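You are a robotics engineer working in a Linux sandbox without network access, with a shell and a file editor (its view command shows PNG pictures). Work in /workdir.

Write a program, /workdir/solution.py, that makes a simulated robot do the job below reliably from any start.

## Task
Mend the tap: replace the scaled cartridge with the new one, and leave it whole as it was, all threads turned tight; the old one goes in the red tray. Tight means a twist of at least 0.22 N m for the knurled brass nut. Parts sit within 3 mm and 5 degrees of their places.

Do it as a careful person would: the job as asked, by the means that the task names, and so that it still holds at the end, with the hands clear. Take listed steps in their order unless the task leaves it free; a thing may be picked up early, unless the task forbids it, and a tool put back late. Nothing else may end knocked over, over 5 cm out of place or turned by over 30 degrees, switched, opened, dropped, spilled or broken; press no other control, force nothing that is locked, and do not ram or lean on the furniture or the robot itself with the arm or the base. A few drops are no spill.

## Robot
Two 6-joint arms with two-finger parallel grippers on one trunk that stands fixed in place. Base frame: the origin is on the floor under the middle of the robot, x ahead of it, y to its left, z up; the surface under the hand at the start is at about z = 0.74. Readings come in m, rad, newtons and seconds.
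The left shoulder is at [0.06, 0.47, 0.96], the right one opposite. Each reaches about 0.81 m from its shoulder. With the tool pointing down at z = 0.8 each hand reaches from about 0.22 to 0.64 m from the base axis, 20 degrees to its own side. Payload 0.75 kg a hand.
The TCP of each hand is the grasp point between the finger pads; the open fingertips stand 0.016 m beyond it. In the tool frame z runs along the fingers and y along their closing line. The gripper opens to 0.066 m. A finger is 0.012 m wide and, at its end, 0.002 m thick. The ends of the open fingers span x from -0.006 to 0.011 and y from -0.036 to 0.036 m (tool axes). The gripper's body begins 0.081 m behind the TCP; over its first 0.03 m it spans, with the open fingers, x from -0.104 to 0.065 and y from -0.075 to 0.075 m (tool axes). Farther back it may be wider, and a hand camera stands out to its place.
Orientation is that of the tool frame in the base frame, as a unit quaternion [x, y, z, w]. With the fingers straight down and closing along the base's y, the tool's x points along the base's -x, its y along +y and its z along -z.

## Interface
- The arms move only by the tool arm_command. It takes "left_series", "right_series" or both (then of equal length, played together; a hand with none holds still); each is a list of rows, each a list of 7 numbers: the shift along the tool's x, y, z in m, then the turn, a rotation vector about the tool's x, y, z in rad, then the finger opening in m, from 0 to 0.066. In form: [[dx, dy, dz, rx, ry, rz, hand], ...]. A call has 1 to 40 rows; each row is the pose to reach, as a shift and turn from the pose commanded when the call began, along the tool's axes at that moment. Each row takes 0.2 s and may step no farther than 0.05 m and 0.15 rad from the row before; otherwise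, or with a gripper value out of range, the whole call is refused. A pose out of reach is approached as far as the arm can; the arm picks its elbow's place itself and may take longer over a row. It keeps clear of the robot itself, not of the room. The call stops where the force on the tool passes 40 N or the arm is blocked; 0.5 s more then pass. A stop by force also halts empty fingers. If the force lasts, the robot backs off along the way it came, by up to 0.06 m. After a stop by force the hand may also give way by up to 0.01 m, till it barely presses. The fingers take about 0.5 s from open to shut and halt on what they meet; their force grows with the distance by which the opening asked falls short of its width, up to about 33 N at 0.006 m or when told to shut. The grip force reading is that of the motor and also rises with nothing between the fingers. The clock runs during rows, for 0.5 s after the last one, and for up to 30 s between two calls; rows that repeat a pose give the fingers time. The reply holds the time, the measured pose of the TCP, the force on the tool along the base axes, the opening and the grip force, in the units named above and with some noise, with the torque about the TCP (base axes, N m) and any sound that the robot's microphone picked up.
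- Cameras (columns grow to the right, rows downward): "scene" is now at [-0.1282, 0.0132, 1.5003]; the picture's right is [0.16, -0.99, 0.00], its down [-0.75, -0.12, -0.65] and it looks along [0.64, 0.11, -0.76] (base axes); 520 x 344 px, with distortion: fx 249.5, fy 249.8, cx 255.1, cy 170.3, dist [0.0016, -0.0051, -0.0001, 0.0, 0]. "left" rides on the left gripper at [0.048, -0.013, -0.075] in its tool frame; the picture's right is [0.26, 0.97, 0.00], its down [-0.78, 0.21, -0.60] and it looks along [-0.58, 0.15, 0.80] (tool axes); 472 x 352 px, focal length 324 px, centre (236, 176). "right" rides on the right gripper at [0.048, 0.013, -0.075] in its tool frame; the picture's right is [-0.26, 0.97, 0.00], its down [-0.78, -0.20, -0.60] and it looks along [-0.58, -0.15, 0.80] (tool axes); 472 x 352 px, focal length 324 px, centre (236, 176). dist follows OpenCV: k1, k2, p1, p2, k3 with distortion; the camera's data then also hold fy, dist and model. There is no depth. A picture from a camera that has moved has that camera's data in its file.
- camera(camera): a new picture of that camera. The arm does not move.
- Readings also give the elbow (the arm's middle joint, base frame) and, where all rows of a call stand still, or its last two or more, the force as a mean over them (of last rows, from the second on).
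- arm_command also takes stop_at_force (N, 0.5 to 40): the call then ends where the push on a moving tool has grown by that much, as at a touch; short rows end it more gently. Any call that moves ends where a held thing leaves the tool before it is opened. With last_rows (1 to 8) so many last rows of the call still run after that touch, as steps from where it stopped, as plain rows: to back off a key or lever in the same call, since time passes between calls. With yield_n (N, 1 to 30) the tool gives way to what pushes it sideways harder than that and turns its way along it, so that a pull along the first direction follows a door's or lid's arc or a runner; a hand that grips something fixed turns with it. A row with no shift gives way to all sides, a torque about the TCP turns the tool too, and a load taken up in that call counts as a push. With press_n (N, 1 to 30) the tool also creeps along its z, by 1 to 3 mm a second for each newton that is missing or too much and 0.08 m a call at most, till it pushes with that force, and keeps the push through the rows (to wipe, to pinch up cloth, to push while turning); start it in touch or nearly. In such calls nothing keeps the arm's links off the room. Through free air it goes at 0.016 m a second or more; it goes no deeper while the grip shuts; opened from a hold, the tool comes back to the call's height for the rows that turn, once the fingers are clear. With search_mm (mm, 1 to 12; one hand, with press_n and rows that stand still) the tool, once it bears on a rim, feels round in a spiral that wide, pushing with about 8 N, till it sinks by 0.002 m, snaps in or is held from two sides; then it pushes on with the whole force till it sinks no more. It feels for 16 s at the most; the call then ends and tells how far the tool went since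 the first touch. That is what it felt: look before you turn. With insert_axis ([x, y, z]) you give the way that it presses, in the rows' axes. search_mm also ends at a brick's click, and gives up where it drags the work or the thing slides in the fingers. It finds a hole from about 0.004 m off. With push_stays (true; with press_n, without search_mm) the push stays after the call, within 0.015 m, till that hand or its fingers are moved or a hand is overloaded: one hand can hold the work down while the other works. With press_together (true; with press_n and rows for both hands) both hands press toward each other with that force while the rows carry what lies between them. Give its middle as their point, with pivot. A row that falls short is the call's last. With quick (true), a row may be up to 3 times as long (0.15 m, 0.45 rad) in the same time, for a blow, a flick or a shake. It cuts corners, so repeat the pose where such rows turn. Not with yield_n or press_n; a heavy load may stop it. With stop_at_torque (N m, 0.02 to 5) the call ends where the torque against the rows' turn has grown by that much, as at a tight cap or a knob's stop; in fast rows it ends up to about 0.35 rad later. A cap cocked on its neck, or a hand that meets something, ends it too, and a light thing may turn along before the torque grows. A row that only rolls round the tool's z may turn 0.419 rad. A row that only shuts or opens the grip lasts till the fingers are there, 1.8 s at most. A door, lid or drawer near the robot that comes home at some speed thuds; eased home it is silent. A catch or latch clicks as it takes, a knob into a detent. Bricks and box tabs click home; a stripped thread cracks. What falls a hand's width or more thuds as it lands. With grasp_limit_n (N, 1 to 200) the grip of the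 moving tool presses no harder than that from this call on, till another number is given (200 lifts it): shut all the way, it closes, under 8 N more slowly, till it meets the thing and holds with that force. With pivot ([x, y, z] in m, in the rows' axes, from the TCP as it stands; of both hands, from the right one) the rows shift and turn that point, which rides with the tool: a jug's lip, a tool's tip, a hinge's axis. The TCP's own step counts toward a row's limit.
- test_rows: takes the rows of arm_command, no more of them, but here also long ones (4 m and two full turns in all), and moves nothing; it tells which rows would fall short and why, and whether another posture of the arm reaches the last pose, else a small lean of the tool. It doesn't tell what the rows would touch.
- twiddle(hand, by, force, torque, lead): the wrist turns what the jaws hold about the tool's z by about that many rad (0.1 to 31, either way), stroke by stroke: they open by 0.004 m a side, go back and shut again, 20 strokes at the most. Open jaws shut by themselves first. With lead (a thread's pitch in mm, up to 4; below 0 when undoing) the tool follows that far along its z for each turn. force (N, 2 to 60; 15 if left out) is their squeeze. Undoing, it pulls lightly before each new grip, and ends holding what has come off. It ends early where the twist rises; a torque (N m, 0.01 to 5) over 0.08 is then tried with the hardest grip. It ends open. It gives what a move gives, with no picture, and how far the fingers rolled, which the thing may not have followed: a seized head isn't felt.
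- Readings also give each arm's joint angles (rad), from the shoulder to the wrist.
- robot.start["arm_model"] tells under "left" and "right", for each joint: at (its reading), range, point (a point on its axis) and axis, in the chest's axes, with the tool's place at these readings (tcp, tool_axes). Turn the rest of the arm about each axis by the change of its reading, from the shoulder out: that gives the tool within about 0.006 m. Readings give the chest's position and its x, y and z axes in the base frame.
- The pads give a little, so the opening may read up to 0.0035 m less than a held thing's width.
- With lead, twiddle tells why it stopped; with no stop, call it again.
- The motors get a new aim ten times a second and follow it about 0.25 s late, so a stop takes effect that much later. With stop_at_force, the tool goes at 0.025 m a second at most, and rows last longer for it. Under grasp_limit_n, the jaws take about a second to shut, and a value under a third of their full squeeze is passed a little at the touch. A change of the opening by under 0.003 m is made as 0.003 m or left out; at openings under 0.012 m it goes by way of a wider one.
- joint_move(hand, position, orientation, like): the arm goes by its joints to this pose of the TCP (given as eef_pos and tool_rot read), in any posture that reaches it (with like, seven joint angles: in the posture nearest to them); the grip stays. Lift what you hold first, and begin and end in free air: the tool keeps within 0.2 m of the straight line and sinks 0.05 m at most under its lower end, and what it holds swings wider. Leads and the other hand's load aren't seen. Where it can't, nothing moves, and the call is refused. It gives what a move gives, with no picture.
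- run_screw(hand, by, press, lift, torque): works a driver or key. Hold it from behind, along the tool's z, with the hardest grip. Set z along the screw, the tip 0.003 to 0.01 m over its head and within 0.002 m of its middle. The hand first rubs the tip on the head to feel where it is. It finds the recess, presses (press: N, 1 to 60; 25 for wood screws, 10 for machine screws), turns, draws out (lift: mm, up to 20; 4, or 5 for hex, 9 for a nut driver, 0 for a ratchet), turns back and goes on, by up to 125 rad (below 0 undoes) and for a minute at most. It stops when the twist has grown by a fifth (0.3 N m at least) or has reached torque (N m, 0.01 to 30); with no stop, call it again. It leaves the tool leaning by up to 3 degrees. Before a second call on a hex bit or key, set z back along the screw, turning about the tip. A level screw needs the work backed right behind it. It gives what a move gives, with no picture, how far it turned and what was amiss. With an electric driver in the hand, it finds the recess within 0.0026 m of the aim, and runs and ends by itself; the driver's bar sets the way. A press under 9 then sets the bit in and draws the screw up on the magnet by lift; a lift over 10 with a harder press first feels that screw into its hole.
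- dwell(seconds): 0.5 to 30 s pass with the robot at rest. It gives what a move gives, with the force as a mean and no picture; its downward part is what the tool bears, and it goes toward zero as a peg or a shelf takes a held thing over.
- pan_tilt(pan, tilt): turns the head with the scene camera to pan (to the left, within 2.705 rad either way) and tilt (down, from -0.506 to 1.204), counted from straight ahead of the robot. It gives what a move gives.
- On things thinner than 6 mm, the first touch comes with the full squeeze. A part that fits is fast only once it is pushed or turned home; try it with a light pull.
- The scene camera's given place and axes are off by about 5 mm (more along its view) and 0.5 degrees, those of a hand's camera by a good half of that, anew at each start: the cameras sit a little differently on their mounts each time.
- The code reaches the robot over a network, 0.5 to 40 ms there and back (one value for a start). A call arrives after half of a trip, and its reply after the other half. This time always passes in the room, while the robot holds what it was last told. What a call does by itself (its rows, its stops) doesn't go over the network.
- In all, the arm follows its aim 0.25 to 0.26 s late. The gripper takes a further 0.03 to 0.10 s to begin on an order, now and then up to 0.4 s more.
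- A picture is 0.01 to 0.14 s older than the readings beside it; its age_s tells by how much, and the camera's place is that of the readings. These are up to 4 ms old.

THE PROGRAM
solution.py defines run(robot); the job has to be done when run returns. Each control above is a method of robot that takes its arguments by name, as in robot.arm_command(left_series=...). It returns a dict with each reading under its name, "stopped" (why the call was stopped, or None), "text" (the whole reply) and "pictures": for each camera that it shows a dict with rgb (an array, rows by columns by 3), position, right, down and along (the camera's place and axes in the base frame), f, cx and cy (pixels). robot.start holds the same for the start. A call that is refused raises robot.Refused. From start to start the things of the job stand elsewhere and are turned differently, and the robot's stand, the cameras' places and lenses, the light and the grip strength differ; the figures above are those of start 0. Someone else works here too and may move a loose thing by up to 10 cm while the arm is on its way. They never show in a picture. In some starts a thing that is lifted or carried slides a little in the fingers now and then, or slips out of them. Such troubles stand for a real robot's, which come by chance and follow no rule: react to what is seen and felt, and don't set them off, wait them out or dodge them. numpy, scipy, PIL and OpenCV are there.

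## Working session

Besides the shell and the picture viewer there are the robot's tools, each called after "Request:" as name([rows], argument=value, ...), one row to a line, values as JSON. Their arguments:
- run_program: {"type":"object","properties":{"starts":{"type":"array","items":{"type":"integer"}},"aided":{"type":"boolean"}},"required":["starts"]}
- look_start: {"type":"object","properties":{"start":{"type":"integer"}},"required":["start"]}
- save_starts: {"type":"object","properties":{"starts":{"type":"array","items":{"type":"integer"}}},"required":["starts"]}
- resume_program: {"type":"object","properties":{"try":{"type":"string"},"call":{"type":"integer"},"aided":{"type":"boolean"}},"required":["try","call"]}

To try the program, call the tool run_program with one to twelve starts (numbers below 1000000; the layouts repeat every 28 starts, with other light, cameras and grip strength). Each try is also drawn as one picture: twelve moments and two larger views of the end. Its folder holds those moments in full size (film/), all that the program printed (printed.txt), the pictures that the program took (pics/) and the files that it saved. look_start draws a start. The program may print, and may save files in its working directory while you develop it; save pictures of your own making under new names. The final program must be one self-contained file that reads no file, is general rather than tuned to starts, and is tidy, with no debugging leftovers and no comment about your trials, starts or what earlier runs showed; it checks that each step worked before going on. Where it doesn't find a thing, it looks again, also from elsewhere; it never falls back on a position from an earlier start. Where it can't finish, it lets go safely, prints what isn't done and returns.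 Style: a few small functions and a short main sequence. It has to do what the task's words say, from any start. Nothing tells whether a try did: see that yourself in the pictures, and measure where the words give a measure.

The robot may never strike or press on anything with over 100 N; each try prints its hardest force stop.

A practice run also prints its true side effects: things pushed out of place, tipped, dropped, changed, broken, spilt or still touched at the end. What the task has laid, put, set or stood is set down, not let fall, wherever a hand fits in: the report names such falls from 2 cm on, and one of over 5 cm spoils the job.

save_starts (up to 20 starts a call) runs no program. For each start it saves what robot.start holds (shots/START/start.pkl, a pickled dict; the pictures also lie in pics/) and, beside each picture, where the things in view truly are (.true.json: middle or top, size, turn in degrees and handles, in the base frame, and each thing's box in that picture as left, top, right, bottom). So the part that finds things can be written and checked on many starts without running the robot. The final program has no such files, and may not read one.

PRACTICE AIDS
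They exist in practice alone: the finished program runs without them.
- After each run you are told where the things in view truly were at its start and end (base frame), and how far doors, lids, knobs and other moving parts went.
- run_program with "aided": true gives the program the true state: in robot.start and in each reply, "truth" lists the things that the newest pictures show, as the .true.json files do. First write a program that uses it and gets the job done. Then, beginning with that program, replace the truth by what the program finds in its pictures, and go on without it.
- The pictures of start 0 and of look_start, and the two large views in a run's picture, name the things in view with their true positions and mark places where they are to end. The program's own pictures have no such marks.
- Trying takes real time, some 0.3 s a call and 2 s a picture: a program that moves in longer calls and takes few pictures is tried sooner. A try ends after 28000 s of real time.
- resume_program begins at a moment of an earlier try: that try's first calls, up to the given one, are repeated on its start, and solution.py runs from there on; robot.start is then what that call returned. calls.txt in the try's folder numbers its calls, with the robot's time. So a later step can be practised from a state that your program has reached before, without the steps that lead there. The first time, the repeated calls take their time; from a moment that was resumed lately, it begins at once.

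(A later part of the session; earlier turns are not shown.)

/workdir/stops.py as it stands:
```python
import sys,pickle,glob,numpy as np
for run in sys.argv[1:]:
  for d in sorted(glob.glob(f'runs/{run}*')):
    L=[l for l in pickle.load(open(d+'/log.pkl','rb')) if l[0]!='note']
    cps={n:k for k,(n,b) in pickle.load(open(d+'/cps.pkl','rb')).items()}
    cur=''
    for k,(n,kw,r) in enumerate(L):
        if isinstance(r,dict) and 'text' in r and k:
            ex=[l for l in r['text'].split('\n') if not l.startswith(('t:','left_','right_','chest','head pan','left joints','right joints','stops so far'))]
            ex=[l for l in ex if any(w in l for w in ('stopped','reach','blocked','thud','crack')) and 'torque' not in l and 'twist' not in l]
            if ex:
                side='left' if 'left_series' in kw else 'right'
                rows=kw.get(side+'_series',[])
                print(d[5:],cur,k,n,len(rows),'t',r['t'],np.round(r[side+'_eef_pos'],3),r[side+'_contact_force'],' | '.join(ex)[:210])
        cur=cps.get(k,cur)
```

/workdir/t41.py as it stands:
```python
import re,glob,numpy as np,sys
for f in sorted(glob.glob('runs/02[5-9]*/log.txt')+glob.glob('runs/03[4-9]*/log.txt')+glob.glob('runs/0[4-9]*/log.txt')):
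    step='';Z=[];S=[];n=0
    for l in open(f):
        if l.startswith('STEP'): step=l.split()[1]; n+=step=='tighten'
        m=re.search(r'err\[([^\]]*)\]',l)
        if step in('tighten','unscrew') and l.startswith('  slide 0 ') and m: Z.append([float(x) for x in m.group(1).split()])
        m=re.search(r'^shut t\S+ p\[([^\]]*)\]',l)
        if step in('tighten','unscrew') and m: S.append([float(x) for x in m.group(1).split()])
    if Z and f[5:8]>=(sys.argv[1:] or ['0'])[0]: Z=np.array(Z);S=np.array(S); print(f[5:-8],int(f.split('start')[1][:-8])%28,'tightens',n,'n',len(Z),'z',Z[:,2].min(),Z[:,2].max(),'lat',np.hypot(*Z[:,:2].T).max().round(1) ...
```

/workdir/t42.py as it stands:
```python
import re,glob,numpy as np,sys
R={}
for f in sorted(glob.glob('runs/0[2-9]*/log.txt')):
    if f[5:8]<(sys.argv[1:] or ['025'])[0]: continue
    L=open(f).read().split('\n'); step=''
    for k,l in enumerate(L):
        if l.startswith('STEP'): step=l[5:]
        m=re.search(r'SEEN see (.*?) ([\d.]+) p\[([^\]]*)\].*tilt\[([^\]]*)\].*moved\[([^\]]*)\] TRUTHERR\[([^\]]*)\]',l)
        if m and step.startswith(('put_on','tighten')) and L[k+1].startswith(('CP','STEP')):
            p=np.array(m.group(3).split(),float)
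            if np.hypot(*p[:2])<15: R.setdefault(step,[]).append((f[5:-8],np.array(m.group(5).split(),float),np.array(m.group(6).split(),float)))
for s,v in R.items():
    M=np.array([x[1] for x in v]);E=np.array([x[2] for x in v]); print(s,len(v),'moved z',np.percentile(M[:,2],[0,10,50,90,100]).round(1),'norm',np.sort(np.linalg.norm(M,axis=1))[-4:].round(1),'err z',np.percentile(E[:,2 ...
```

```bash
cd /workdir && export OMP_NUM_THREADS=1 && python3 stops.py 036; python3 t41.py 036; python3 t42.py 036; grep -n -E "STEP|LOST|SEEN|agreed" runs/036_start1017/log.txt | cut -c1-220
```

```text
036_start1000 s4 185 arm_command 13 t 267.1 [0.506 0.08  0.887] [-16.0, 15.2, -6.7] stopped in row 6 (left hand): the force on the tool passed its limit at 40 N (the readings are from after the stop); the commanded pose is now the measured one
036_start1000 s4 186 arm_command 13 t 268.4 [0.509 0.078 0.89 ] [-15.8, 15.9, -7.4] stopped in row 4 (left hand): the force on the tool passed its limit at 40 N (the readings are from after the stop); the commanded pose is now the measured one
036_start1017 s4 184 arm_command 17 t 272.9 [0.438 0.06  0.941] [-3.9, 7.0, -3.2] stopped in row 6 (left hand): the held thing left the tool; the commanded pose is now the measured one
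036_start1017 s9 544 arm_command 17 t 901.6 [0.474 0.186 0.831] [-4.5, 2.0, 0.6] stopped in row 8 (left hand): the held thing left the tool; the commanded pose is now the measured one
036_start1000 20 tightens 1 n 11 z -1.0 3.2 lat 1.2 shut z 95.6 105.9 lat 3.4
036_start1002 22 tightens 1 n 8 z -2.1 2.9 lat 1.6 shut z 94.0 100.9 lat 2.4
036_start1012 4 tightens 1 n 17 z -5.7 6.4 lat 3.0 shut z 95.4 102.5 lat 2.7
036_start1017 9 tightens 1 n 10 z -3.1 3.6 lat 1.4 shut z 96.3 108.7 lat 3.8
put_on new cartridge 4 moved z [0.2 0.2 0.4 0.4 0.4] norm [0.4 0.5 0.5 1. ] err z [0.2 0.2 0.4 0.4 0.4]
put_on nut 4 moved z [0.9 0.9 1.  1.2 1.3] norm [1.7 1.7 1.8 2.1] err z [0.9 0.9 1.  1.2 1.3]
tighten nut 4 moved z [0.1 0.2 0.6 0.9 0.9] norm [1.3 1.3 1.4 1.5] err z [1.1 1.2 1.6 1.9 1.9]
put_on shroud 4 moved z [0.2 0.2 0.4 0.6 0.7] norm [0.5 0.8 1.1 1.7] err z [-0.3 -0.3 -0.2  0.1  0.2]
put_on lever 4 moved z [0.5 0.6 1.  1.1 1.1] norm [0.6 1.  1.2 1.4] err z [0.  0.2 0.6 0.6 0.6]
3:STEP take_off lever
4:   SEEN see lever 0.67 p[ -0.1   0.  113.9] yaw-0.1 tilt[ 0. -0.] moved[-0.1  0.   0.9] TRUTHERR[-0.1  0.   0.4] -0 truetilt 0 call 28
8:   SEEN see lever 0.64 p[  0.   -0.5 113.5] yaw0.2 tilt[ 0.2 -0. ] moved[ 0.2 -0.5 -0.4] TRUTHERR[ 0.  -0.5 -0. ] 0 truetilt 0 call 33
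13:   SEEN hand [0.68, 0.7, 0.7] lever 0.68 p[ 10.4 157.4 171.9] yaw-126.3 tilt[ 0.6 -0.2] moved[-0.1 -0.1  0.2] TRUTHERR[ 0.4 -0.1  0.4] -0 truetilt 1 call 43
20:   SEEN see lever 0.79 p[ 12.1 156.6  -0.1] yaw-125.9 tilt[-0.1  0. ] moved[-0.1  0.4  0.1] TRUTHERR[ 1.1 -0.9  0.4] 0 truetilt 0 call 54
22:STEP take_off shroud
23:   SEEN see shroud 0.77 p[-0.6  0.3 70.4] yaw0.0 tilt[ 0.  -0.1] moved[-0.6  0.3  0.4] TRUTHERR[-0.6  0.3 -0.1] 0 truetilt 0 call 57
27:   SEEN see shroud 0.72 p[-0.7 -0.3 69.6] yaw0.0 tilt[ 0.1 -0. ] moved[-0.1 -0.6 -0.8] TRUTHERR[-0.7 -0.3 -0.9] 0 truetilt 0 call 62
33:   SEEN hand [0.8, 0.8, 0.8] shroud 0.80 p[ 26.1 288.4 163.6] yaw24.9 tilt[-0.6  0.2] moved[ 0.2 -0.2 -0.4] TRUTHERR[-0.9  0.4 -0.9] -0 truetilt 1 call 73
41:   SEEN see shroud 0.85 p[ 26.3 286.8  -0.6] yaw25.1 tilt[ 0.  -0.1] moved[ 1.  -0.7  1.3] TRUTHERR[ 0.3  0.8 -1.1] 0 truetilt 0 call 85
43:STEP unscrew nut
44:   SEEN see nut 0.85 p[ 1.  -0.5 74.2] yaw-0.0 tilt[ 0.1 -0. ] moved[ 1.  -0.5  0.7] TRUTHERR[ 1.  -0.5  1.7] -0 truetilt 0 call 89
48:   SEEN see nut 0.77 p[ 1.1 -0.5 72.9] yaw0.0 tilt[0.1 0. ] moved[ 0.1 -0.1 -1.3] TRUTHERR[ 1.1 -0.5  0.4] 0 truetilt 0 call 94
68:   SEEN see nut 0.78 p[ 5.  -2.9 81.1] yaw0.2 tilt[ 0.4 -2. ] moved[ 5.  -2.9  3.6] TRUTHERR[ 2.  -0.9  1.6] -102 truetilt 10 call 130
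70:STEP take_off nut
71:   SEEN see nut 0.91 p[-0.4  0.5 80.7] yaw0.5 tilt[ 8.3 -5.3] moved[-5.4  3.4 -0.4] TRUTHERR[-3.4  2.5  1.2] -102 truetilt 10 call 133
75:   SEEN see nut 0.74 p[-0.   0.  79.4] yaw1.0 tilt[ 8.3 -5.2] moved[ 0.3 -0.5 -1.3] TRUTHERR[-3.   2.  -0.1] -101 truetilt 10 call 138
84:   SEEN hand [0.87, 0.87, 0.87] nut 0.87 p[-48.9 346.5 168.9] yaw-45.1 tilt[1.9 0. ] moved[-0.7 -0.3  0.2] TRUTHERR[-0.9  1.5 -1.6] -101 truetilt 2 call 152
93:   SEEN see nut 0.92 p[-48.4 348.8  -1. ] yaw-45.3 tilt[ 0.2 -0. ] moved[-0.3  0.8  2.2] TRUTHERR[ 0.6  1.8 -1.5] -101 truetilt 0 call 165
95:STEP discard old cartridge
96:   SEEN see old cartridge 0.71 p[-0.3 -0.5 59.5] yaw3.4 tilt[-0.1  0.4] moved[-0.3 -0.5 -0.5] TRUTHERR[-0.8 -0.5 -0.5] 3 truetilt 0 call 171
100:   SEEN see old cartridge 0.62 p[ 0.2 -0.8 59.5] yaw-0.3 tilt[-0.5 -0. ] moved[ 0.4 -0.3  0. ] TRUTHERR[-0.3 -0.8 -0.5] -0 truetilt 0 call 176
106:LOST t272.9 p[-23.7  35.6 196.8] tilt[14.1 -2.3] yaw-7.7 F[-4.1  6.9 -3.2] M[-0.24 -0.06 -0.04] w0.0 ff23.9 stopped in row 6 (left hand): the held thing left the tool; the commanded pose is now the measured one
108:STEP discard old cartridge
109:   SEEN scan 1 old cartridge 0.47 p[-20.9  38.5  26.9] yaw0.6 tilt[-0.1 57.3] moved[   0.8    3.6 -103. ] TRUTHERR[-35.4  29.3 -45.1] -4 truetilt 43 call 193
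110:   SEEN scan True old cartridge 0.38 p[-4.7 -5.9 66. ] yaw143.0 tilt[-8.3 -5.8] moved[ 17.1 -40.9 -64. ] TRUTHERR[-19.1 -15.1  -6. ] 138 truetilt 43 call 195
111:   SEEN scan True old cartridge 0.63 p[ -2.5 -13.6  68. ] yaw-110.5 tilt[22.8 26.7] moved[ 19.3 -48.5 -61.9] TRUTHERR[-17.  -22.8  -4. ] -115 truetilt 43 call 197
112:   SEEN scan 1 old cartridge 0.48 p[-9.5 47.7 23.4] yaw91.0 tilt[57.3  1.1] moved[  12.2   12.8 -106.6] TRUTHERR[-24.   38.6 -48.6] 86 truetilt 43 call 199
113:   SEEN scan True old cartridge 0.39 p[-1.8 -0.6 62.5] yaw-129.9 tilt[-1.1 23.4] moved[ 19.9 -35.6 -67.5] TRUTHERR[-16.3  -9.8  -9.5] -135 truetilt 43 call 201
114:agreed 0.549628483179427 [[-0.2839  0.8724  0.3979 -0.0023]
118:   SEEN see old cartridge 0.47 p[ 1.7 -5.5 72.1] yaw-117.9 tilt[28.3 23.1] moved[4.  8.1 3.7] TRUTHERR[-12.8 -14.6   0.1] -123 truetilt 43 call 206
119:LOST t346.4 p[ 12.6  16.9 168.3] tilt[10.7 -4. ] yaw-20.5 F[ 2.  -2.6  3.4] M[ 0.13  0.2  -0.02] w27.2 ff0.0
121:STEP discard old cartridge
122:   SEEN scan 1 old cartridge 0.53 p[-23.3  34.6  34.5] yaw-0.4 tilt[ 0.5 57.3] moved[-21.   48.2 -33.8] TRUTHERR[-37.8  25.5 -37.5] -5 truetilt 43 call 213
123:   SEEN scan 1 old cartridge 0.52 p[-35.5 -38.4  27.5] yaw176.9 tilt[  0.7 -57.2] moved[-33.1 -24.8 -40.9] TRUTHERR[-50.  -47.6 -44.5] 172 truetilt 43 call 215
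124:   SEEN scan True old cartridge 0.53 p[-1.1 -4.6 71.8] yaw-109.1 tilt[25.2 20.9] moved[1.2 9.  3.5] TRUTHERR[-15.6 -13.7  -0.2] -114 truetilt 43 call 217
125:   SEEN scan True old cartridge 0.50 p[-38.5 -35.4  27. ] yaw-179.6 tilt[  0.6 -57.3] moved[-36.2 -21.8 -41.3] TRUTHERR[-53.  -44.6 -45. ] 175 truetilt 43 call 219
126:   SEEN scan 1 old cartridge 0.52 p[ 53.2 -76.7  10.4] yaw101.3 tilt[-56.1 -11.7] moved[ 55.6 -63.1 -57.9] TRUTHERR[ 38.7 -85.8 -61.6] 96 truetilt 43 call 221
127:agreed 0.5336666611933096 [[-0.2961  0.7942  0.5307 -0.0053]
131:   SEEN see old cartridge 0.64 p[-6.  -3.3 79.6] yaw-87.1 tilt[35.1 20.4] moved[-0.7  0.3 -0.5] TRUTHERR[-20.5 -12.5   7.6] -92 truetilt 43 call 226
135:   SEEN see old cartridge 0.71 p[-6.  -3.  79.4] yaw-87.7 tilt[34.1 17.4] moved[ 0.   0.4 -0.1] TRUTHERR[-20.5 -11.    7.4] -89 truetilt 42 call 231
144:   SEEN hand [-0.02, 0.11, 0.24, 0.14, 0.19, 0.24, 0.24, 0.1, 0.19, 0.2, 0.26, 0.08, 0.17] old cartridge 0.24 p[-101.6   63.3  144.6] yaw-118.7 tilt[ 8.1 12.4] moved[-3.9 -1.3 15.2] TRUTHERR[-8.1 -2.3 20.6] -102 true
157:   SEEN see old cartridge 0.23 p[-106.3   56.9    5.7] yaw-119.6 tilt[ 4.3 14.1] moved[-9.5 -8.  -0.3] TRUTHERR[-15.8  -9.7   5.7] -104 truetilt 0 call 262
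158:STEP discard old cartridge
159:   SEEN scan True old cartridge 0.66 p[-90.4  64.7  -0.8] yaw-16.0 tilt[0.  0.1] moved[ 6.4 -0.2 -6.8] TRUTHERR[ 0.1 -1.9 -0.8] -0 truetilt 0 call 268
160:   SEEN scan True old cartridge 0.74 p[-90.9  65.2  -0.4] yaw-15.2 tilt[ 0.1 -0.1] moved[ 6.   0.2 -6.4] TRUTHERR[-0.3 -1.4 -0.4] 1 truetilt 0 call 270
161:   SEEN see old cartridge 0.71 p[-90.4  64.9  -0.5] yaw-14.6 tilt[ 0.3 -0. ] moved[ 0.5 -0.3 -0.2] TRUTHERR[ 0.1 -1.7 -0.5] 1 truetilt 0 call 275
165:   SEEN see old cartridge 0.71 p[-90.5  64.6  -1.2] yaw-16.1 tilt[ 0.3 -0. ] moved[-0.1 -0.3 -0.7] TRUTHERR[ 0.  -1.9 -1.2] -0 truetilt 0 call 280
169:   SEEN hand [0.55, 0.54, 0.54] old cartridge 0.55 p[-119.4  197.2  126.7] yaw-42.5 tilt[-0.  -0.2] moved[-0.1  0.1  0. ] TRUTHERR[ 0.4 -0.8 -1.3] -1 truetilt 0 call 290
177:   SEEN see old cartridge 0.73 p[-117.   196.9    2.9] yaw-40.2 tilt[-0.  -0.1] moved[0.8 0.2 0.9] TRUTHERR[ 0.9 -1.1 -1.1] 2 truetilt 0 call 302
179:STEP put_on new cartridge
181:   SEEN scan 0 new cartridge 0.73 p[ -51.8 -177.2   -3.5] yaw153.7 tilt[-0.2 -1. ] moved[ 5.2 -2.1 -3.5] TRUTHERR[-0.3  0.2 -3.5] -95 truetilt 0 call 319
182:   SEEN scan True new cartridge 0.82 p[ -49.  -178.    -0.7] yaw-116.7 tilt[ 0.3 -0.4] moved[ 7.9 -2.9 -0.7] TRUTHERR[ 2.5 -0.6 -0.7] -6 truetilt 0 call 321
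183:   SEEN see new cartridge 0.83 p[ -50.7 -177.4   -2. ] yaw-118.4 tilt[ 0.4 -0.6] moved[-1.6  0.6 -1.3] TRUTHERR[ 0.9 -0.  -2. ] -7 truetilt 0 call 324
187:   SEEN see new cartridge 0.79 p[ -49.7 -177.1   -3.4] yaw-114.5 tilt[-0.2 -0.7] moved[ 0.9  0.3 -1.4] TRUTHERR[ 1.8  0.3 -3.4] -4 truetilt 0 call 329
192:   SEEN hand [0.64, 0.64, 0.64] new cartridge 0.64 p[-131.3  -47.1  121.3] yaw-116.0 tilt[1.  0.3] moved[-0.2  0.4 -0. ] TRUTHERR[-0.6 -1.8 -2.7] 3 truetilt 1 call 339
202:   SEEN see new cartridge 0.85 p[-132.9  -46.4   -1.4] yaw-124.1 tilt[ 0.2 -0.5] moved[-0.6  0.2  1.8] TRUTHERR[ 0.9 -0.1 -1.4] -4 truetilt 0 call 353
203:STEP put_on new cartridge
204:   SEEN see new cartridge 0.90 p[-133.3  -46.5    0.4] yaw-119.1 tilt[ 0.1 -0.5] moved[-0.4 -0.1  1.7] TRUTHERR[ 0.4 -0.2  0.4] 1 truetilt 0 call 358
208:   SEEN see new cartridge 0.86 p[-133.5  -47.9   -0. ] yaw-119.4 tilt[0.1 0.2] moved[-0.2 -1.3 -0.4] TRUTHERR[ 0.3 -1.6 -0. ] 1 truetilt 0 call 363
212:   SEEN hand [0.71, 0.71, 0.71] new cartridge 0.71 p[ -1.   -0.2 120.1] yaw0.3 tilt[0.5 0.3] moved[-0.3 -0.1 -3.9] TRUTHERR[-0.5 -0.2 -0.9] 0 truetilt 0 call 370
235:   SEEN see new cartridge 0.84 p[-0.3 -0.3 60.3] yaw3.1 tilt[0.  0.2] moved[-0.3 -0.3  0.3] TRUTHERR[-0.8 -0.3  0.3] 3 truetilt 0 call 397
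237:STEP put_on nut
238:   SEEN see nut 0.01 p[-48.4 348.8  -1. ] yaw-45.3 tilt[ 0.2 -0. ] moved[0. 0. 0.] TRUTHERR[-71.4   1.8  -1.5] -101 truetilt 0 call 401
239:LOST t666.7 p[-46.5 357.5  69.2] tilt[-0.  -8.7] yaw-90.2 F[1.4 1.  4.6] M[ 0.08  0.27 -0.06] w64.8 ff0.0
241:STEP put_on nut
242:   SEEN scan True nut 0.93 p[ 20.6 347.9   1.1] yaw-0.1 tilt[-0.2  0. ] moved[69.  -0.9  2. ] TRUTHERR[-2.4  0.9  0.6] -56 truetilt 0 call 408
243:   SEEN see nut 0.94 p[ 23.4 349.   -0.1] yaw-0.1 tilt[-0.2 -0. ] moved[ 2.9  1.1 -1.1] TRUTHERR[ 0.4  2.  -0.6] -56 truetilt 0 call 411
247:   SEEN see nut 0.96 p[ 23.6 348.7  -1.1] yaw0.0 tilt[-0.2 -0.1] moved[ 0.2 -0.3 -1. ] TRUTHERR[ 0.6  1.7 -1.6] -56 truetilt 0 call 416
251:   SEEN hand [0.9, 0.9, 0.88] nut 0.90 p[  0.    0.6 167.3] yaw0.2 tilt[ 0. -0.] moved[ 0.1 -0.   0.4] TRUTHERR[-1.   0.6 -0.2] -56 truetilt 0 call 423
265:   SEEN see nut 0.88 p[-1.2  0.7 78.5] yaw-0.0 tilt[ 0.1 -0. ] moved[-1.2  0.7  1. ] TRUTHERR[-1.2  0.7  1. ] -56 truetilt 0 call 441
267:STEP tighten nut
268:   SEEN see nut 0.88 p[ 0.1 -1.  78.8] yaw0.0 tilt[0.  0.2] moved[ 0.1 -1.   0.2] TRUTHERR[ 0.1 -1.   1.3] -56 truetilt 0 call 445
272:   SEEN see nut 0.83 p[ 0.1 -1.5 77.7] yaw-0.1 tilt[0.1 0.2] moved[ 0.  -0.5 -1.1] TRUTHERR[ 0.1 -1.5  0.2] -56 truetilt 0 call 450
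295:   SEEN see nut 0.82 p[-0.   1.1 74.3] yaw0.0 tilt[-0.1 -0. ] moved[-0.   1.1  0.8] TRUTHERR[-0.   1.1  1.8] -58 truetilt 0 call 495
297:STEP put_on shroud
298:   SEEN see shroud 0.85 p[ 26.1 286.7  -0.8] yaw25.1 tilt[ 0.  -0.2] moved[-0.3 -0.1 -0.2] TRUTHERR[ 0.1  0.7 -1.3] 0 truetilt 0 call 499
302:   SEEN see shroud 0.86 p[ 26.7 286.3  -1.5] yaw25.0 tilt[-0.1 -0.3] moved[ 0.7 -0.3 -0.7] TRUTHERR[ 0.7  0.3 -2. ] -0 truetilt 0 call 504
306:   SEEN hand [0.39, 0.78, 0.77] shroud 0.78 p[ -3.8   1.3 155.1] yaw0.4 tilt[ 3.9 -3.1] moved[-0.7  0.3 -7.5] TRUTHERR[-1.8  1.3 -0.4] 0 truetilt 5 call 511
321:   SEEN see shroud 0.78 p[-0.6  0.3 70.4] yaw-0.0 tilt[ 0.  -0.1] moved[-0.6  0.3  0.4] TRUTHERR[-0.6  0.3 -0.1] -0 truetilt 0 call 530
323:STEP put_on lever
324:   SEEN see lever 0.68 p[ 12.  157.    0.1] yaw-127.2 tilt[-0.1  0. ] moved[-0.   0.4  0.2] TRUTHERR[ 1.  -0.5  0.6] -1 truetilt 0 call 534
328:   SEEN see lever 0.66 p[ 12.  156.5  -0.6] yaw-126.7 tilt[-0.1 -0.2] moved[-0.1 -0.6 -0.7] TRUTHERR[ 0.9 -1.  -0.1] -1 truetilt 0 call 539
332:LOST t901.6 p[ 13.9 158.   92.6] tilt[ -8.7 -11. ] yaw-127.5 F[-4.5  1.9  0.6] M[ 0.02 -0.1   0.  ] w0.0 ff24.1 stopped in row 8 (left hand): the held thing left the tool; the commanded pose is now the measured one
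334:STEP put_on lever
335:   SEEN scan 0 lever 0.74 p[ 15.  117.3   1.4] yaw-142.6 tilt[-0.   0.1] moved[  1.9 -39.7 -68.4] TRUTHERR[-0.9  0.8  1.9] 0 truetilt 0 call 553
336:   SEEN scan True lever 0.72 p[ 15.8 116.3   1.1] yaw-143.4 tilt[ 0. -0.] moved[  2.7 -40.7 -68.7] TRUTHERR[-0.  -0.2  1.6] -0 truetilt 0 call 555
337:   SEEN see lever 0.77 p[ 16.7 116.8   0. ] yaw-141.4 tilt[-0. -0.] moved[ 0.9  0.5 -1.1] TRUTHERR[0.9 0.3 0.5] 2 truetilt 0 call 559
341:   SEEN see lever 0.69 p[ 16.4 116.4  -0.3] yaw-143.4 tilt[-0.2 -0.1] moved[-0.3 -0.4 -0.3] TRUTHERR[ 0.6 -0.1  0.2] -0 truetilt 0 call 564
346:   SEEN hand [0.55, 0.55, 0.56] lever 0.55 p[ -0.9   0.1 171.1] yaw0.3 tilt[ 0.2 -0. ] moved[-1.  -0.   0.1] TRUTHERR[ 0.1 -0.5  0.6] -1 truetilt 0 call 572
365:   SEEN see lever 0.67 p[ -0.2  -0.2 114. ] yaw0.6 tilt[0.2 0. ] moved[-0.2 -0.2  1. ] TRUTHERR[-0.2 -0.2  0.5] 1 truetilt 0 call 595
367:STEP check_tray old cartridge
```

View /workdir/runs/036_start1017/film.png

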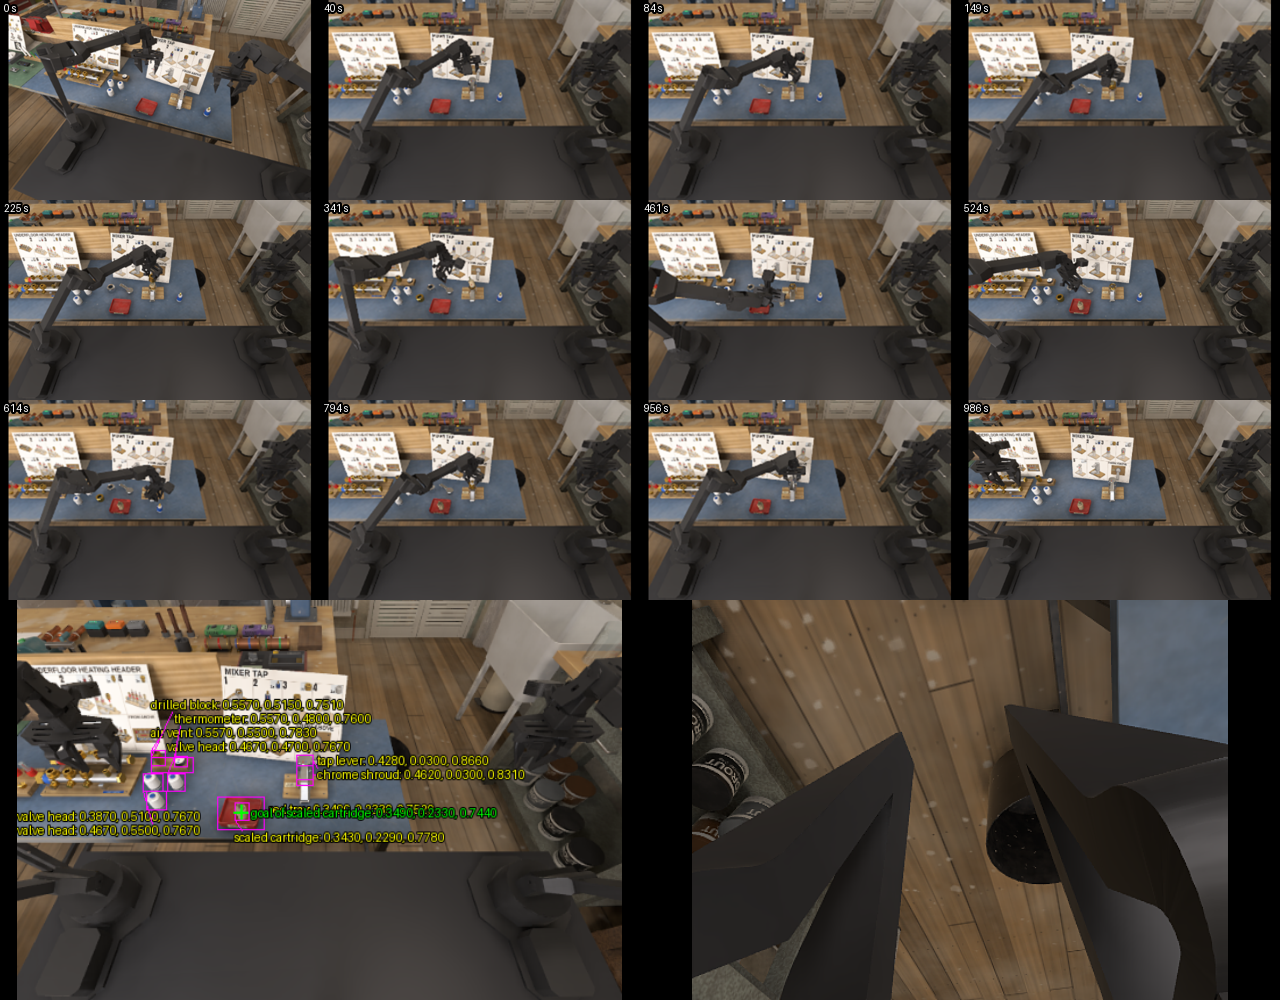

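```bash
cd /workdir && awk '/STEP discard/,/STEP put_on new/' runs/036_start1000/log.txt | cut -c1-230; echo; awk '/STEP discard/,/STEP put_on new/' runs/036_start1012/log.txt | cut -c1-230 | head -24
```

```text
STEP discard old cartridge
   SEEN see old cartridge 0.74 p[ 0.2 -0.2 58.9] yaw-1.7 tilt[-0.3  0. ] moved[ 0.2 -0.2 -1.1] TRUTHERR[-0.3 -0.2 -1.1] -2 truetilt 0 call 172
  slide 14 trim[-0.1 -0.1] t254.6 p[ -1.    0.1 141.1] tilt[11.2 -0.3] yaw-1.3 F[ 3.2 -3.   3.4] M[0.13 0.26 0.05] w26.6 ff0.1 err[ 0.3  0.2 14.4] [-0.   0.1  0.5]
  slide 6 trim[0.  0.4] t255.5 p[ -1.6  -1.2 134. ] tilt[11.4 -0.5] yaw-1.9 F[ 2.3 -2.7  4.6] M[0.22 0.16 0.08] w26.6 ff0.1 err[-0.3 -1.1  7.3] [-0.1  0.  -0.2]
  slide 0 trim[-0.2  0.6] t256.5 p[ -0.8  -0.5 127.8] tilt[11.4 -0.5] yaw-1.7 F[ 1.9 -3.   3.9] M[0.18 0.22 0.06] w26.6 ff0.1 err[ 0.5 -0.3  1.1] [-0.1 -0.   0. ]
   SEEN see old cartridge 0.70 p[ 0.8 -0.6 59.3] yaw-1.0 tilt[-1.   0.1] moved[ 0.5 -0.4  0.4] TRUTHERR[ 0.3 -0.6 -0.7] -1 truetilt 0 call 177
shut t258.8 p[ -0.8  -0.5 127.8] tilt[11.4 -0.5] yaw-1.7 F[ 3.6 -3.2  0.4] M[ 0.07 -0.07  0.01] w7.9 ff30.7
  slide 9 lift t259.7 p[ -2.7  -0.1 131.1] tilt[10.7 -0.2] yaw-1.5 F[-13.8  14.4 -20.1] M[-0.26 -0.42 -0.03] w7.9 ff30.4 err[-2.   0.4  3.3] [0.3 0.7 0.2]
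  slide 12 lift t260.6 p[ -2.8   0.  134.4] tilt[10.5 -0.2] yaw-1.5 F[-12.8  12.1 -19.7] M[-0.22 -0.36  0.  ] w7.9 ff31.2 err[-2.   0.5  6.6] [0.3 0.9 0.2]
  slide 16 lift t261.5 p[ -2.8  -0.1 137.8] tilt[10.4 -0.1] yaw-1.7 F[ -8.9   9.2 -15. ] M[-0.16 -0.22 -0.02] w7.9 ff31.3 err[-2.1  0.4 10. ] [0.4 0.9 0. ]
  slide 19 lift t262.4 p[ -3.    0.3 139.9] tilt[10.4 -0. ] yaw-1.6 F[ -7.6   7.3 -15.5] M[-0.23 -0.28 -0.05] w7.9 ff30.9 err[-2.2  0.8 12.1] [0.5 1.  0.1]
  slide 25 lift t265.6 p[ -1.9  -1.9 142.7] tilt[10.6 -0.1] yaw-1.9 F[ 24.1 -22.6  -6.4] M[0.08 0.1  0.  ] w7.9 ff30.9 err[-1.2 -1.4 14.9] [ 0.5  0.7 -0.3]
  slide 32 lift t267.1 p[ -4.8   2.1 143.5] tilt[10.2 -0.2] yaw-1.8 F[-16.1  15.1  -6.7] M[-0.29 -0.3   0.02] w7.9 ff31.0 err[-4.1  2.6 15.7] [ 0.4  1.2 -0.2] stopped in row 6 (left hand): the force on the tool passed its limit at
  slide 37 lift t268.4 p[ -1.9  -0.1 146.8] tilt[10.  -0.1] yaw-2.2 F[-15.9  15.8  -7.4] M[-0.29 -0.33  0.  ] w7.9 ff30.7 err[-1.2  0.4 19. ] [ 0.5  1.4 -0.6] stopped in row 4 (left hand): the force on the tool passed its limit at
  slide 40 lift t271.5 p[  1.1  -2.  185.3] tilt[12.6 -1.8] yaw-2.0 F[ 18.9 -18.    2.1] M[0.21 0.25 0.06] w7.9 ff31.1 err[ 1.8 -1.5 57.5] [-1.3 -1.3 -0.3]
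   SEEN hand [0.61, 0.61, 0.63] old cartridge 0.61 p[-27.  174.4 124.2] yaw-26.8 tilt[-1.   0.5] moved[ 1.6 -0.3 -1. ] TRUTHERR[ 1.7 -1.  -0.8] 0 truetilt 1 call 195
  slide 13 trim[-1.   0.8] t283.5 p[-27.4 171.1  87.7] tilt[ 8.3 -4.2] yaw-27.3 F[ 1.9 -1.5  4.5] M[0.07 0.28 0.09] w7.9 ff30.9 err[ 1.9 -1.6 14.1] [-0.1 -0.2 -0.1]
  slide 10 trim[-1.4  0.7] t284.4 p[-28.5 172.8  84.6] tilt[ 8.3 -3.9] yaw-27.0 F[ 2.  -1.2  3. ] M[0.1  0.28 0.03] w7.9 ff31.2 err[ 0.8  0.2 11. ] [ 0.1 -0.2  0.2]
  slide 7 trim[-1.4  0.5] t285.3 p[-29.3 172.9  81. ] tilt[ 7.9 -4.1] yaw-27.0 F[ 3.  -1.5  3.5] M[0.17 0.23 0.01] w7.9 ff30.7 err[0.  0.3 7.3] [-0.1  0.3  0.1]
  slide 4 trim[-1.1  0.7] t286.2 p[-29.9 172.3  76.6] tilt[ 7.7 -3.9] yaw-27.1 F[ 1.8 -0.3  4.4] M[0.09 0.25 0.06] w7.9 ff31.1 err[-0.5 -0.4  3. ] [0.1 0.4 0. ]
  slide 1 trim[-1.2  0.9] t287.2 p[-29.1 172.2  75.6] tilt[ 8.4 -4. ] yaw-27.3 F[ 9.3 -5.  -4.6] M[ 0.09  0.03 -0.01] w7.9 ff30.2 err[ 0.2 -0.4  1.9] [ 0.  -0.3 -0.2]
  slide -2 trim[-1.   0.6] t288.1 p[-29.8 173.2  73.2] tilt[ 8.5 -4.3] yaw-27.3 F[ 2.2 -1.5  4.1] M[ 0.16  0.22 -0.02] w7.9 ff30.7 err[-0.4  0.6 -0.4] [-0.2 -0.4 -0.2]
  slide -5 trim[-0.7  0.4] t289.0 p[-29.9 173.2  72. ] tilt[ 8.  -4.1] yaw-27.3 F[-10.6   6.7   4.2] M[-0.15 -0.18  0.  ] w7.9 ff30.7 err[-0.5  0.5 -1.7] [-0.   0.1 -0.2]
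  slide -8 trim[-1.2  0.6] t289.9 p[-28.4 172.2  72.1] tilt[ 8.4 -4.3] yaw-27.2 F[-0.3  1.2  9.7] M[0.17 0.46 0.01] w7.9 ff31.2 err[ 0.9 -0.4 -1.5] [-0.2 -0.3 -0.1]
   SEEN see old cartridge 0.76 p[-27.8 172.6   2.7] yaw-26.9 tilt[-0.4 -0.1] moved[ 0.1 -0.1  0.1] TRUTHERR[ 2.9 -0.7 -1.3] 0 truetilt 0 call 208
CP s5 211
STEP put_on new cartridge

STEP discard old cartridge
   SEEN see old cartridge 0.75 p[-0.7 -0.2 59.4] yaw-2.0 tilt[-0.1  0.2] moved[-0.7 -0.2 -0.6] TRUTHERR[-1.2 -0.2 -0.6] -2 truetilt 0 call 169
  slide 14 trim[0.3 0.9] t253.2 p[ -2.6  -1.7 143.7] tilt[11.5 -0.7] yaw-2.1 F[ 15.7 -16.7   1.1] M[0.12 0.29 0.08] w26.6 ff0.2 err[-0.6 -1.8 16.4] [-0.3 -0.2 -0.1]
  slide 6 trim[0.1 1.8] t254.1 p[ -1.6  -1.7 133.6] tilt[11.4 -0.3] yaw-1.9 F[ 2.5 -2.9  3.7] M[0.17 0.31 0.  ] w26.6 ff0.1 err[ 0.4 -1.8  6.3] [0.1 0.  0.2]
  slide 0 trim[-0.5  2.3] t255.0 p[ -0.9  -1.  130.1] tilt[11.5 -0.4] yaw-2.0 F[ 18.9 -17.9   0.9] M[0.15 0.29 0.06] w26.6 ff0.0 err[ 1.2 -1.1  2.8] [-0.  -0.1  0. ]
   SEEN see old cartridge 0.73 p[ 0.  -0.2 59.4] yaw-1.0 tilt[-0.9  0.2] moved[ 0.8 -0.   0.1] TRUTHERR[-0.5 -0.2 -0.6] -1 truetilt 0 call 174
  slide 0 trim[-0.4  0.8] t256.3 p[ -1.3  -1.5 130.3] tilt[11.6 -0.2] yaw-1.0 F[ 6.7 -4.9 -4.3] M[-0.19 -0.06 -0.07] w26.6 ff0.1 err[ 0.8 -1.5  3. ] [-0.  -0.2  0.1]
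  slide 0 trim[-0.4  1.4] t257.2 p[ -2.   -1.3 131.5] tilt[11.4 -0.6] yaw-0.9 F[ 18.7 -18.6  -0.5] M[0.28 0.17 0.04] w26.6 ff0.0 err[ 0.  -1.3  4.2] [-0.5 -0.   0.1]
  slide 0 trim[-0.7  1.4] t258.1 p[ -1.5  -0.  128.1] tilt[11.4 -0.1] yaw-1.3 F[ 2.1 -2.1  3. ] M[-0.08  0.09  0.05] w26.6 ff0.1 err[0.6 0.  0.8] [ 0.2 -0.  -0.3]
shut t260.1 p[ -1.6   0.1 128. ] tilt[11.4 -0.1] yaw-1.3 F[-7.5  6.3  0.8] M[-0.19 -0.23 -0.01] w7.9 ff33.0
  slide 9 lift t261.0 p[ -3.2   0.6 131.4] tilt[10.8  0.1] yaw-1.1 F[ -8.7   7.9 -16.6] M[-0.3  -0.38 -0.02] w7.9 ff33.3 err[-1.6  0.5  3.4] [0.2 0.6 0.2]
  slide 12 lift t261.9 p[ -3.5   0.3 133.6] tilt[10.7  0.2] yaw-1.0 F[ -4.2   3.9 -14.5] M[-0.31 -0.14  0.05] w7.9 ff33.0 err[-2.   0.2  5.6] [0.3 0.7 0.3]
  slide 19 lift t265.1 p[ -1.3  -1.1 142.1] tilt[10.8  0.1] yaw-1.4 F[ 23.1 -20.6  -3.4] M[ 0.13  0.29 -0.03] w7.9 ff33.0 err[ 0.3 -1.2 14.1] [ 0.2  0.6 -0. ]
  slide 27 lift t268.2 p[ -0.7  -0.9 157.5] tilt[11.4 -0.3] yaw-1.3 F[ 19.1 -18.2   1.1] M[0.1  0.32 0.01] w7.9 ff32.9 err[ 0.9 -1.  29.5] [-0.3 -0.1 -0. ]
   SEEN hand [0.62, 0.6, 0.6] old cartridge 0.62 p[-52.8 173.  129.5] yaw-27.8 tilt[-2.1  0.6] moved[ 1.8 -0.2 -1. ] TRUTHERR[ 0.9 -0.3 -0.5] 0 truetilt 2 call 189
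  slide 13 trim[-0.5  0.7] t278.8 p[-55.5 175.2  86.9] tilt[ 7.6 -4.9] yaw-28.2 F[ 3.4 -1.8  5. ] M[ 0.16  0.29 -0.01] w7.9 ff33.0 err[ 0.9 -1.4 13.2] [ 0.1  0.  -0. ]
  slide 10 trim[-0.8  1.2] t279.7 p[-55.7 175.5  84.1] tilt[ 7.7 -4.9] yaw-28.1 F[ 2.1 -1.9  3.9] M[0.15 0.28 0.  ] w7.9 ff33.0 err[ 0.7 -1.1 10.4] [ 0.1 -0.1  0. ]
  slide 7 trim[-0.9  1.6] t280.6 p[-56.2 175.8  81.1] tilt[ 7.7 -4.9] yaw-28.1 F[ 3.2 -2.   3.4] M[ 0.18  0.25 -0.01] w7.9 ff33.2 err[ 0.2 -0.8  7.4] [ 0.1 -0.1  0. ]
  slide 4 trim[-0.8  1.6] t281.7 p[-56.6 176.6  77.6] tilt[ 7.6 -4.8] yaw-28.2 F[ 2.4 -1.7  4.1] M[ 0.22  0.25 -0.03] w7.9 ff33.0 err[-0.1  0.   3.9] [ 0.2  0.  -0.1]
  slide 1 trim[-0.8  1.6] t282.6 p[-56.4 176.5  76. ] tilt[ 7.7 -5. ] yaw-28.3 F[ 3.7 -2.3  4.2] M[ 0.19  0.3  -0.05] w7.9 ff33.2 err[-0.  -0.   2.2] [-0.1 -0.1 -0.2]
  slide -2 trim[-1.3  1.4] t283.5 p[-55.5 177.   72.9] tilt[ 7.8 -5.1] yaw-28.4 F[ 3.2 -2.4  6.2] M[ 0.31  0.27 -0.04] w7.9 ff33.0 err[ 0.9  0.4 -0.9] [-0.1 -0.2 -0.2]
  slide -5 trim[-2.1  1.1] t284.4 p[-54.9 177.2  73.1] tilt[ 7.9 -5.4] yaw-27.7 F[-0.2  0.7  8.5] M[0.16 0.27 0.01] w7.9 ff33.4 err[ 1.6  0.6 -0.7] [-0.5 -0.2  0.5]
   SEEN see old cartridge 0.77 p[-54.6 175.8   4.1] yaw-27.2 tilt[-0.3  0.2] moved[ 0.  -1.   0.6] TRUTHERR[-0.9  0.5  0.1] -0 truetilt 0 call 201
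CP s5 204
```

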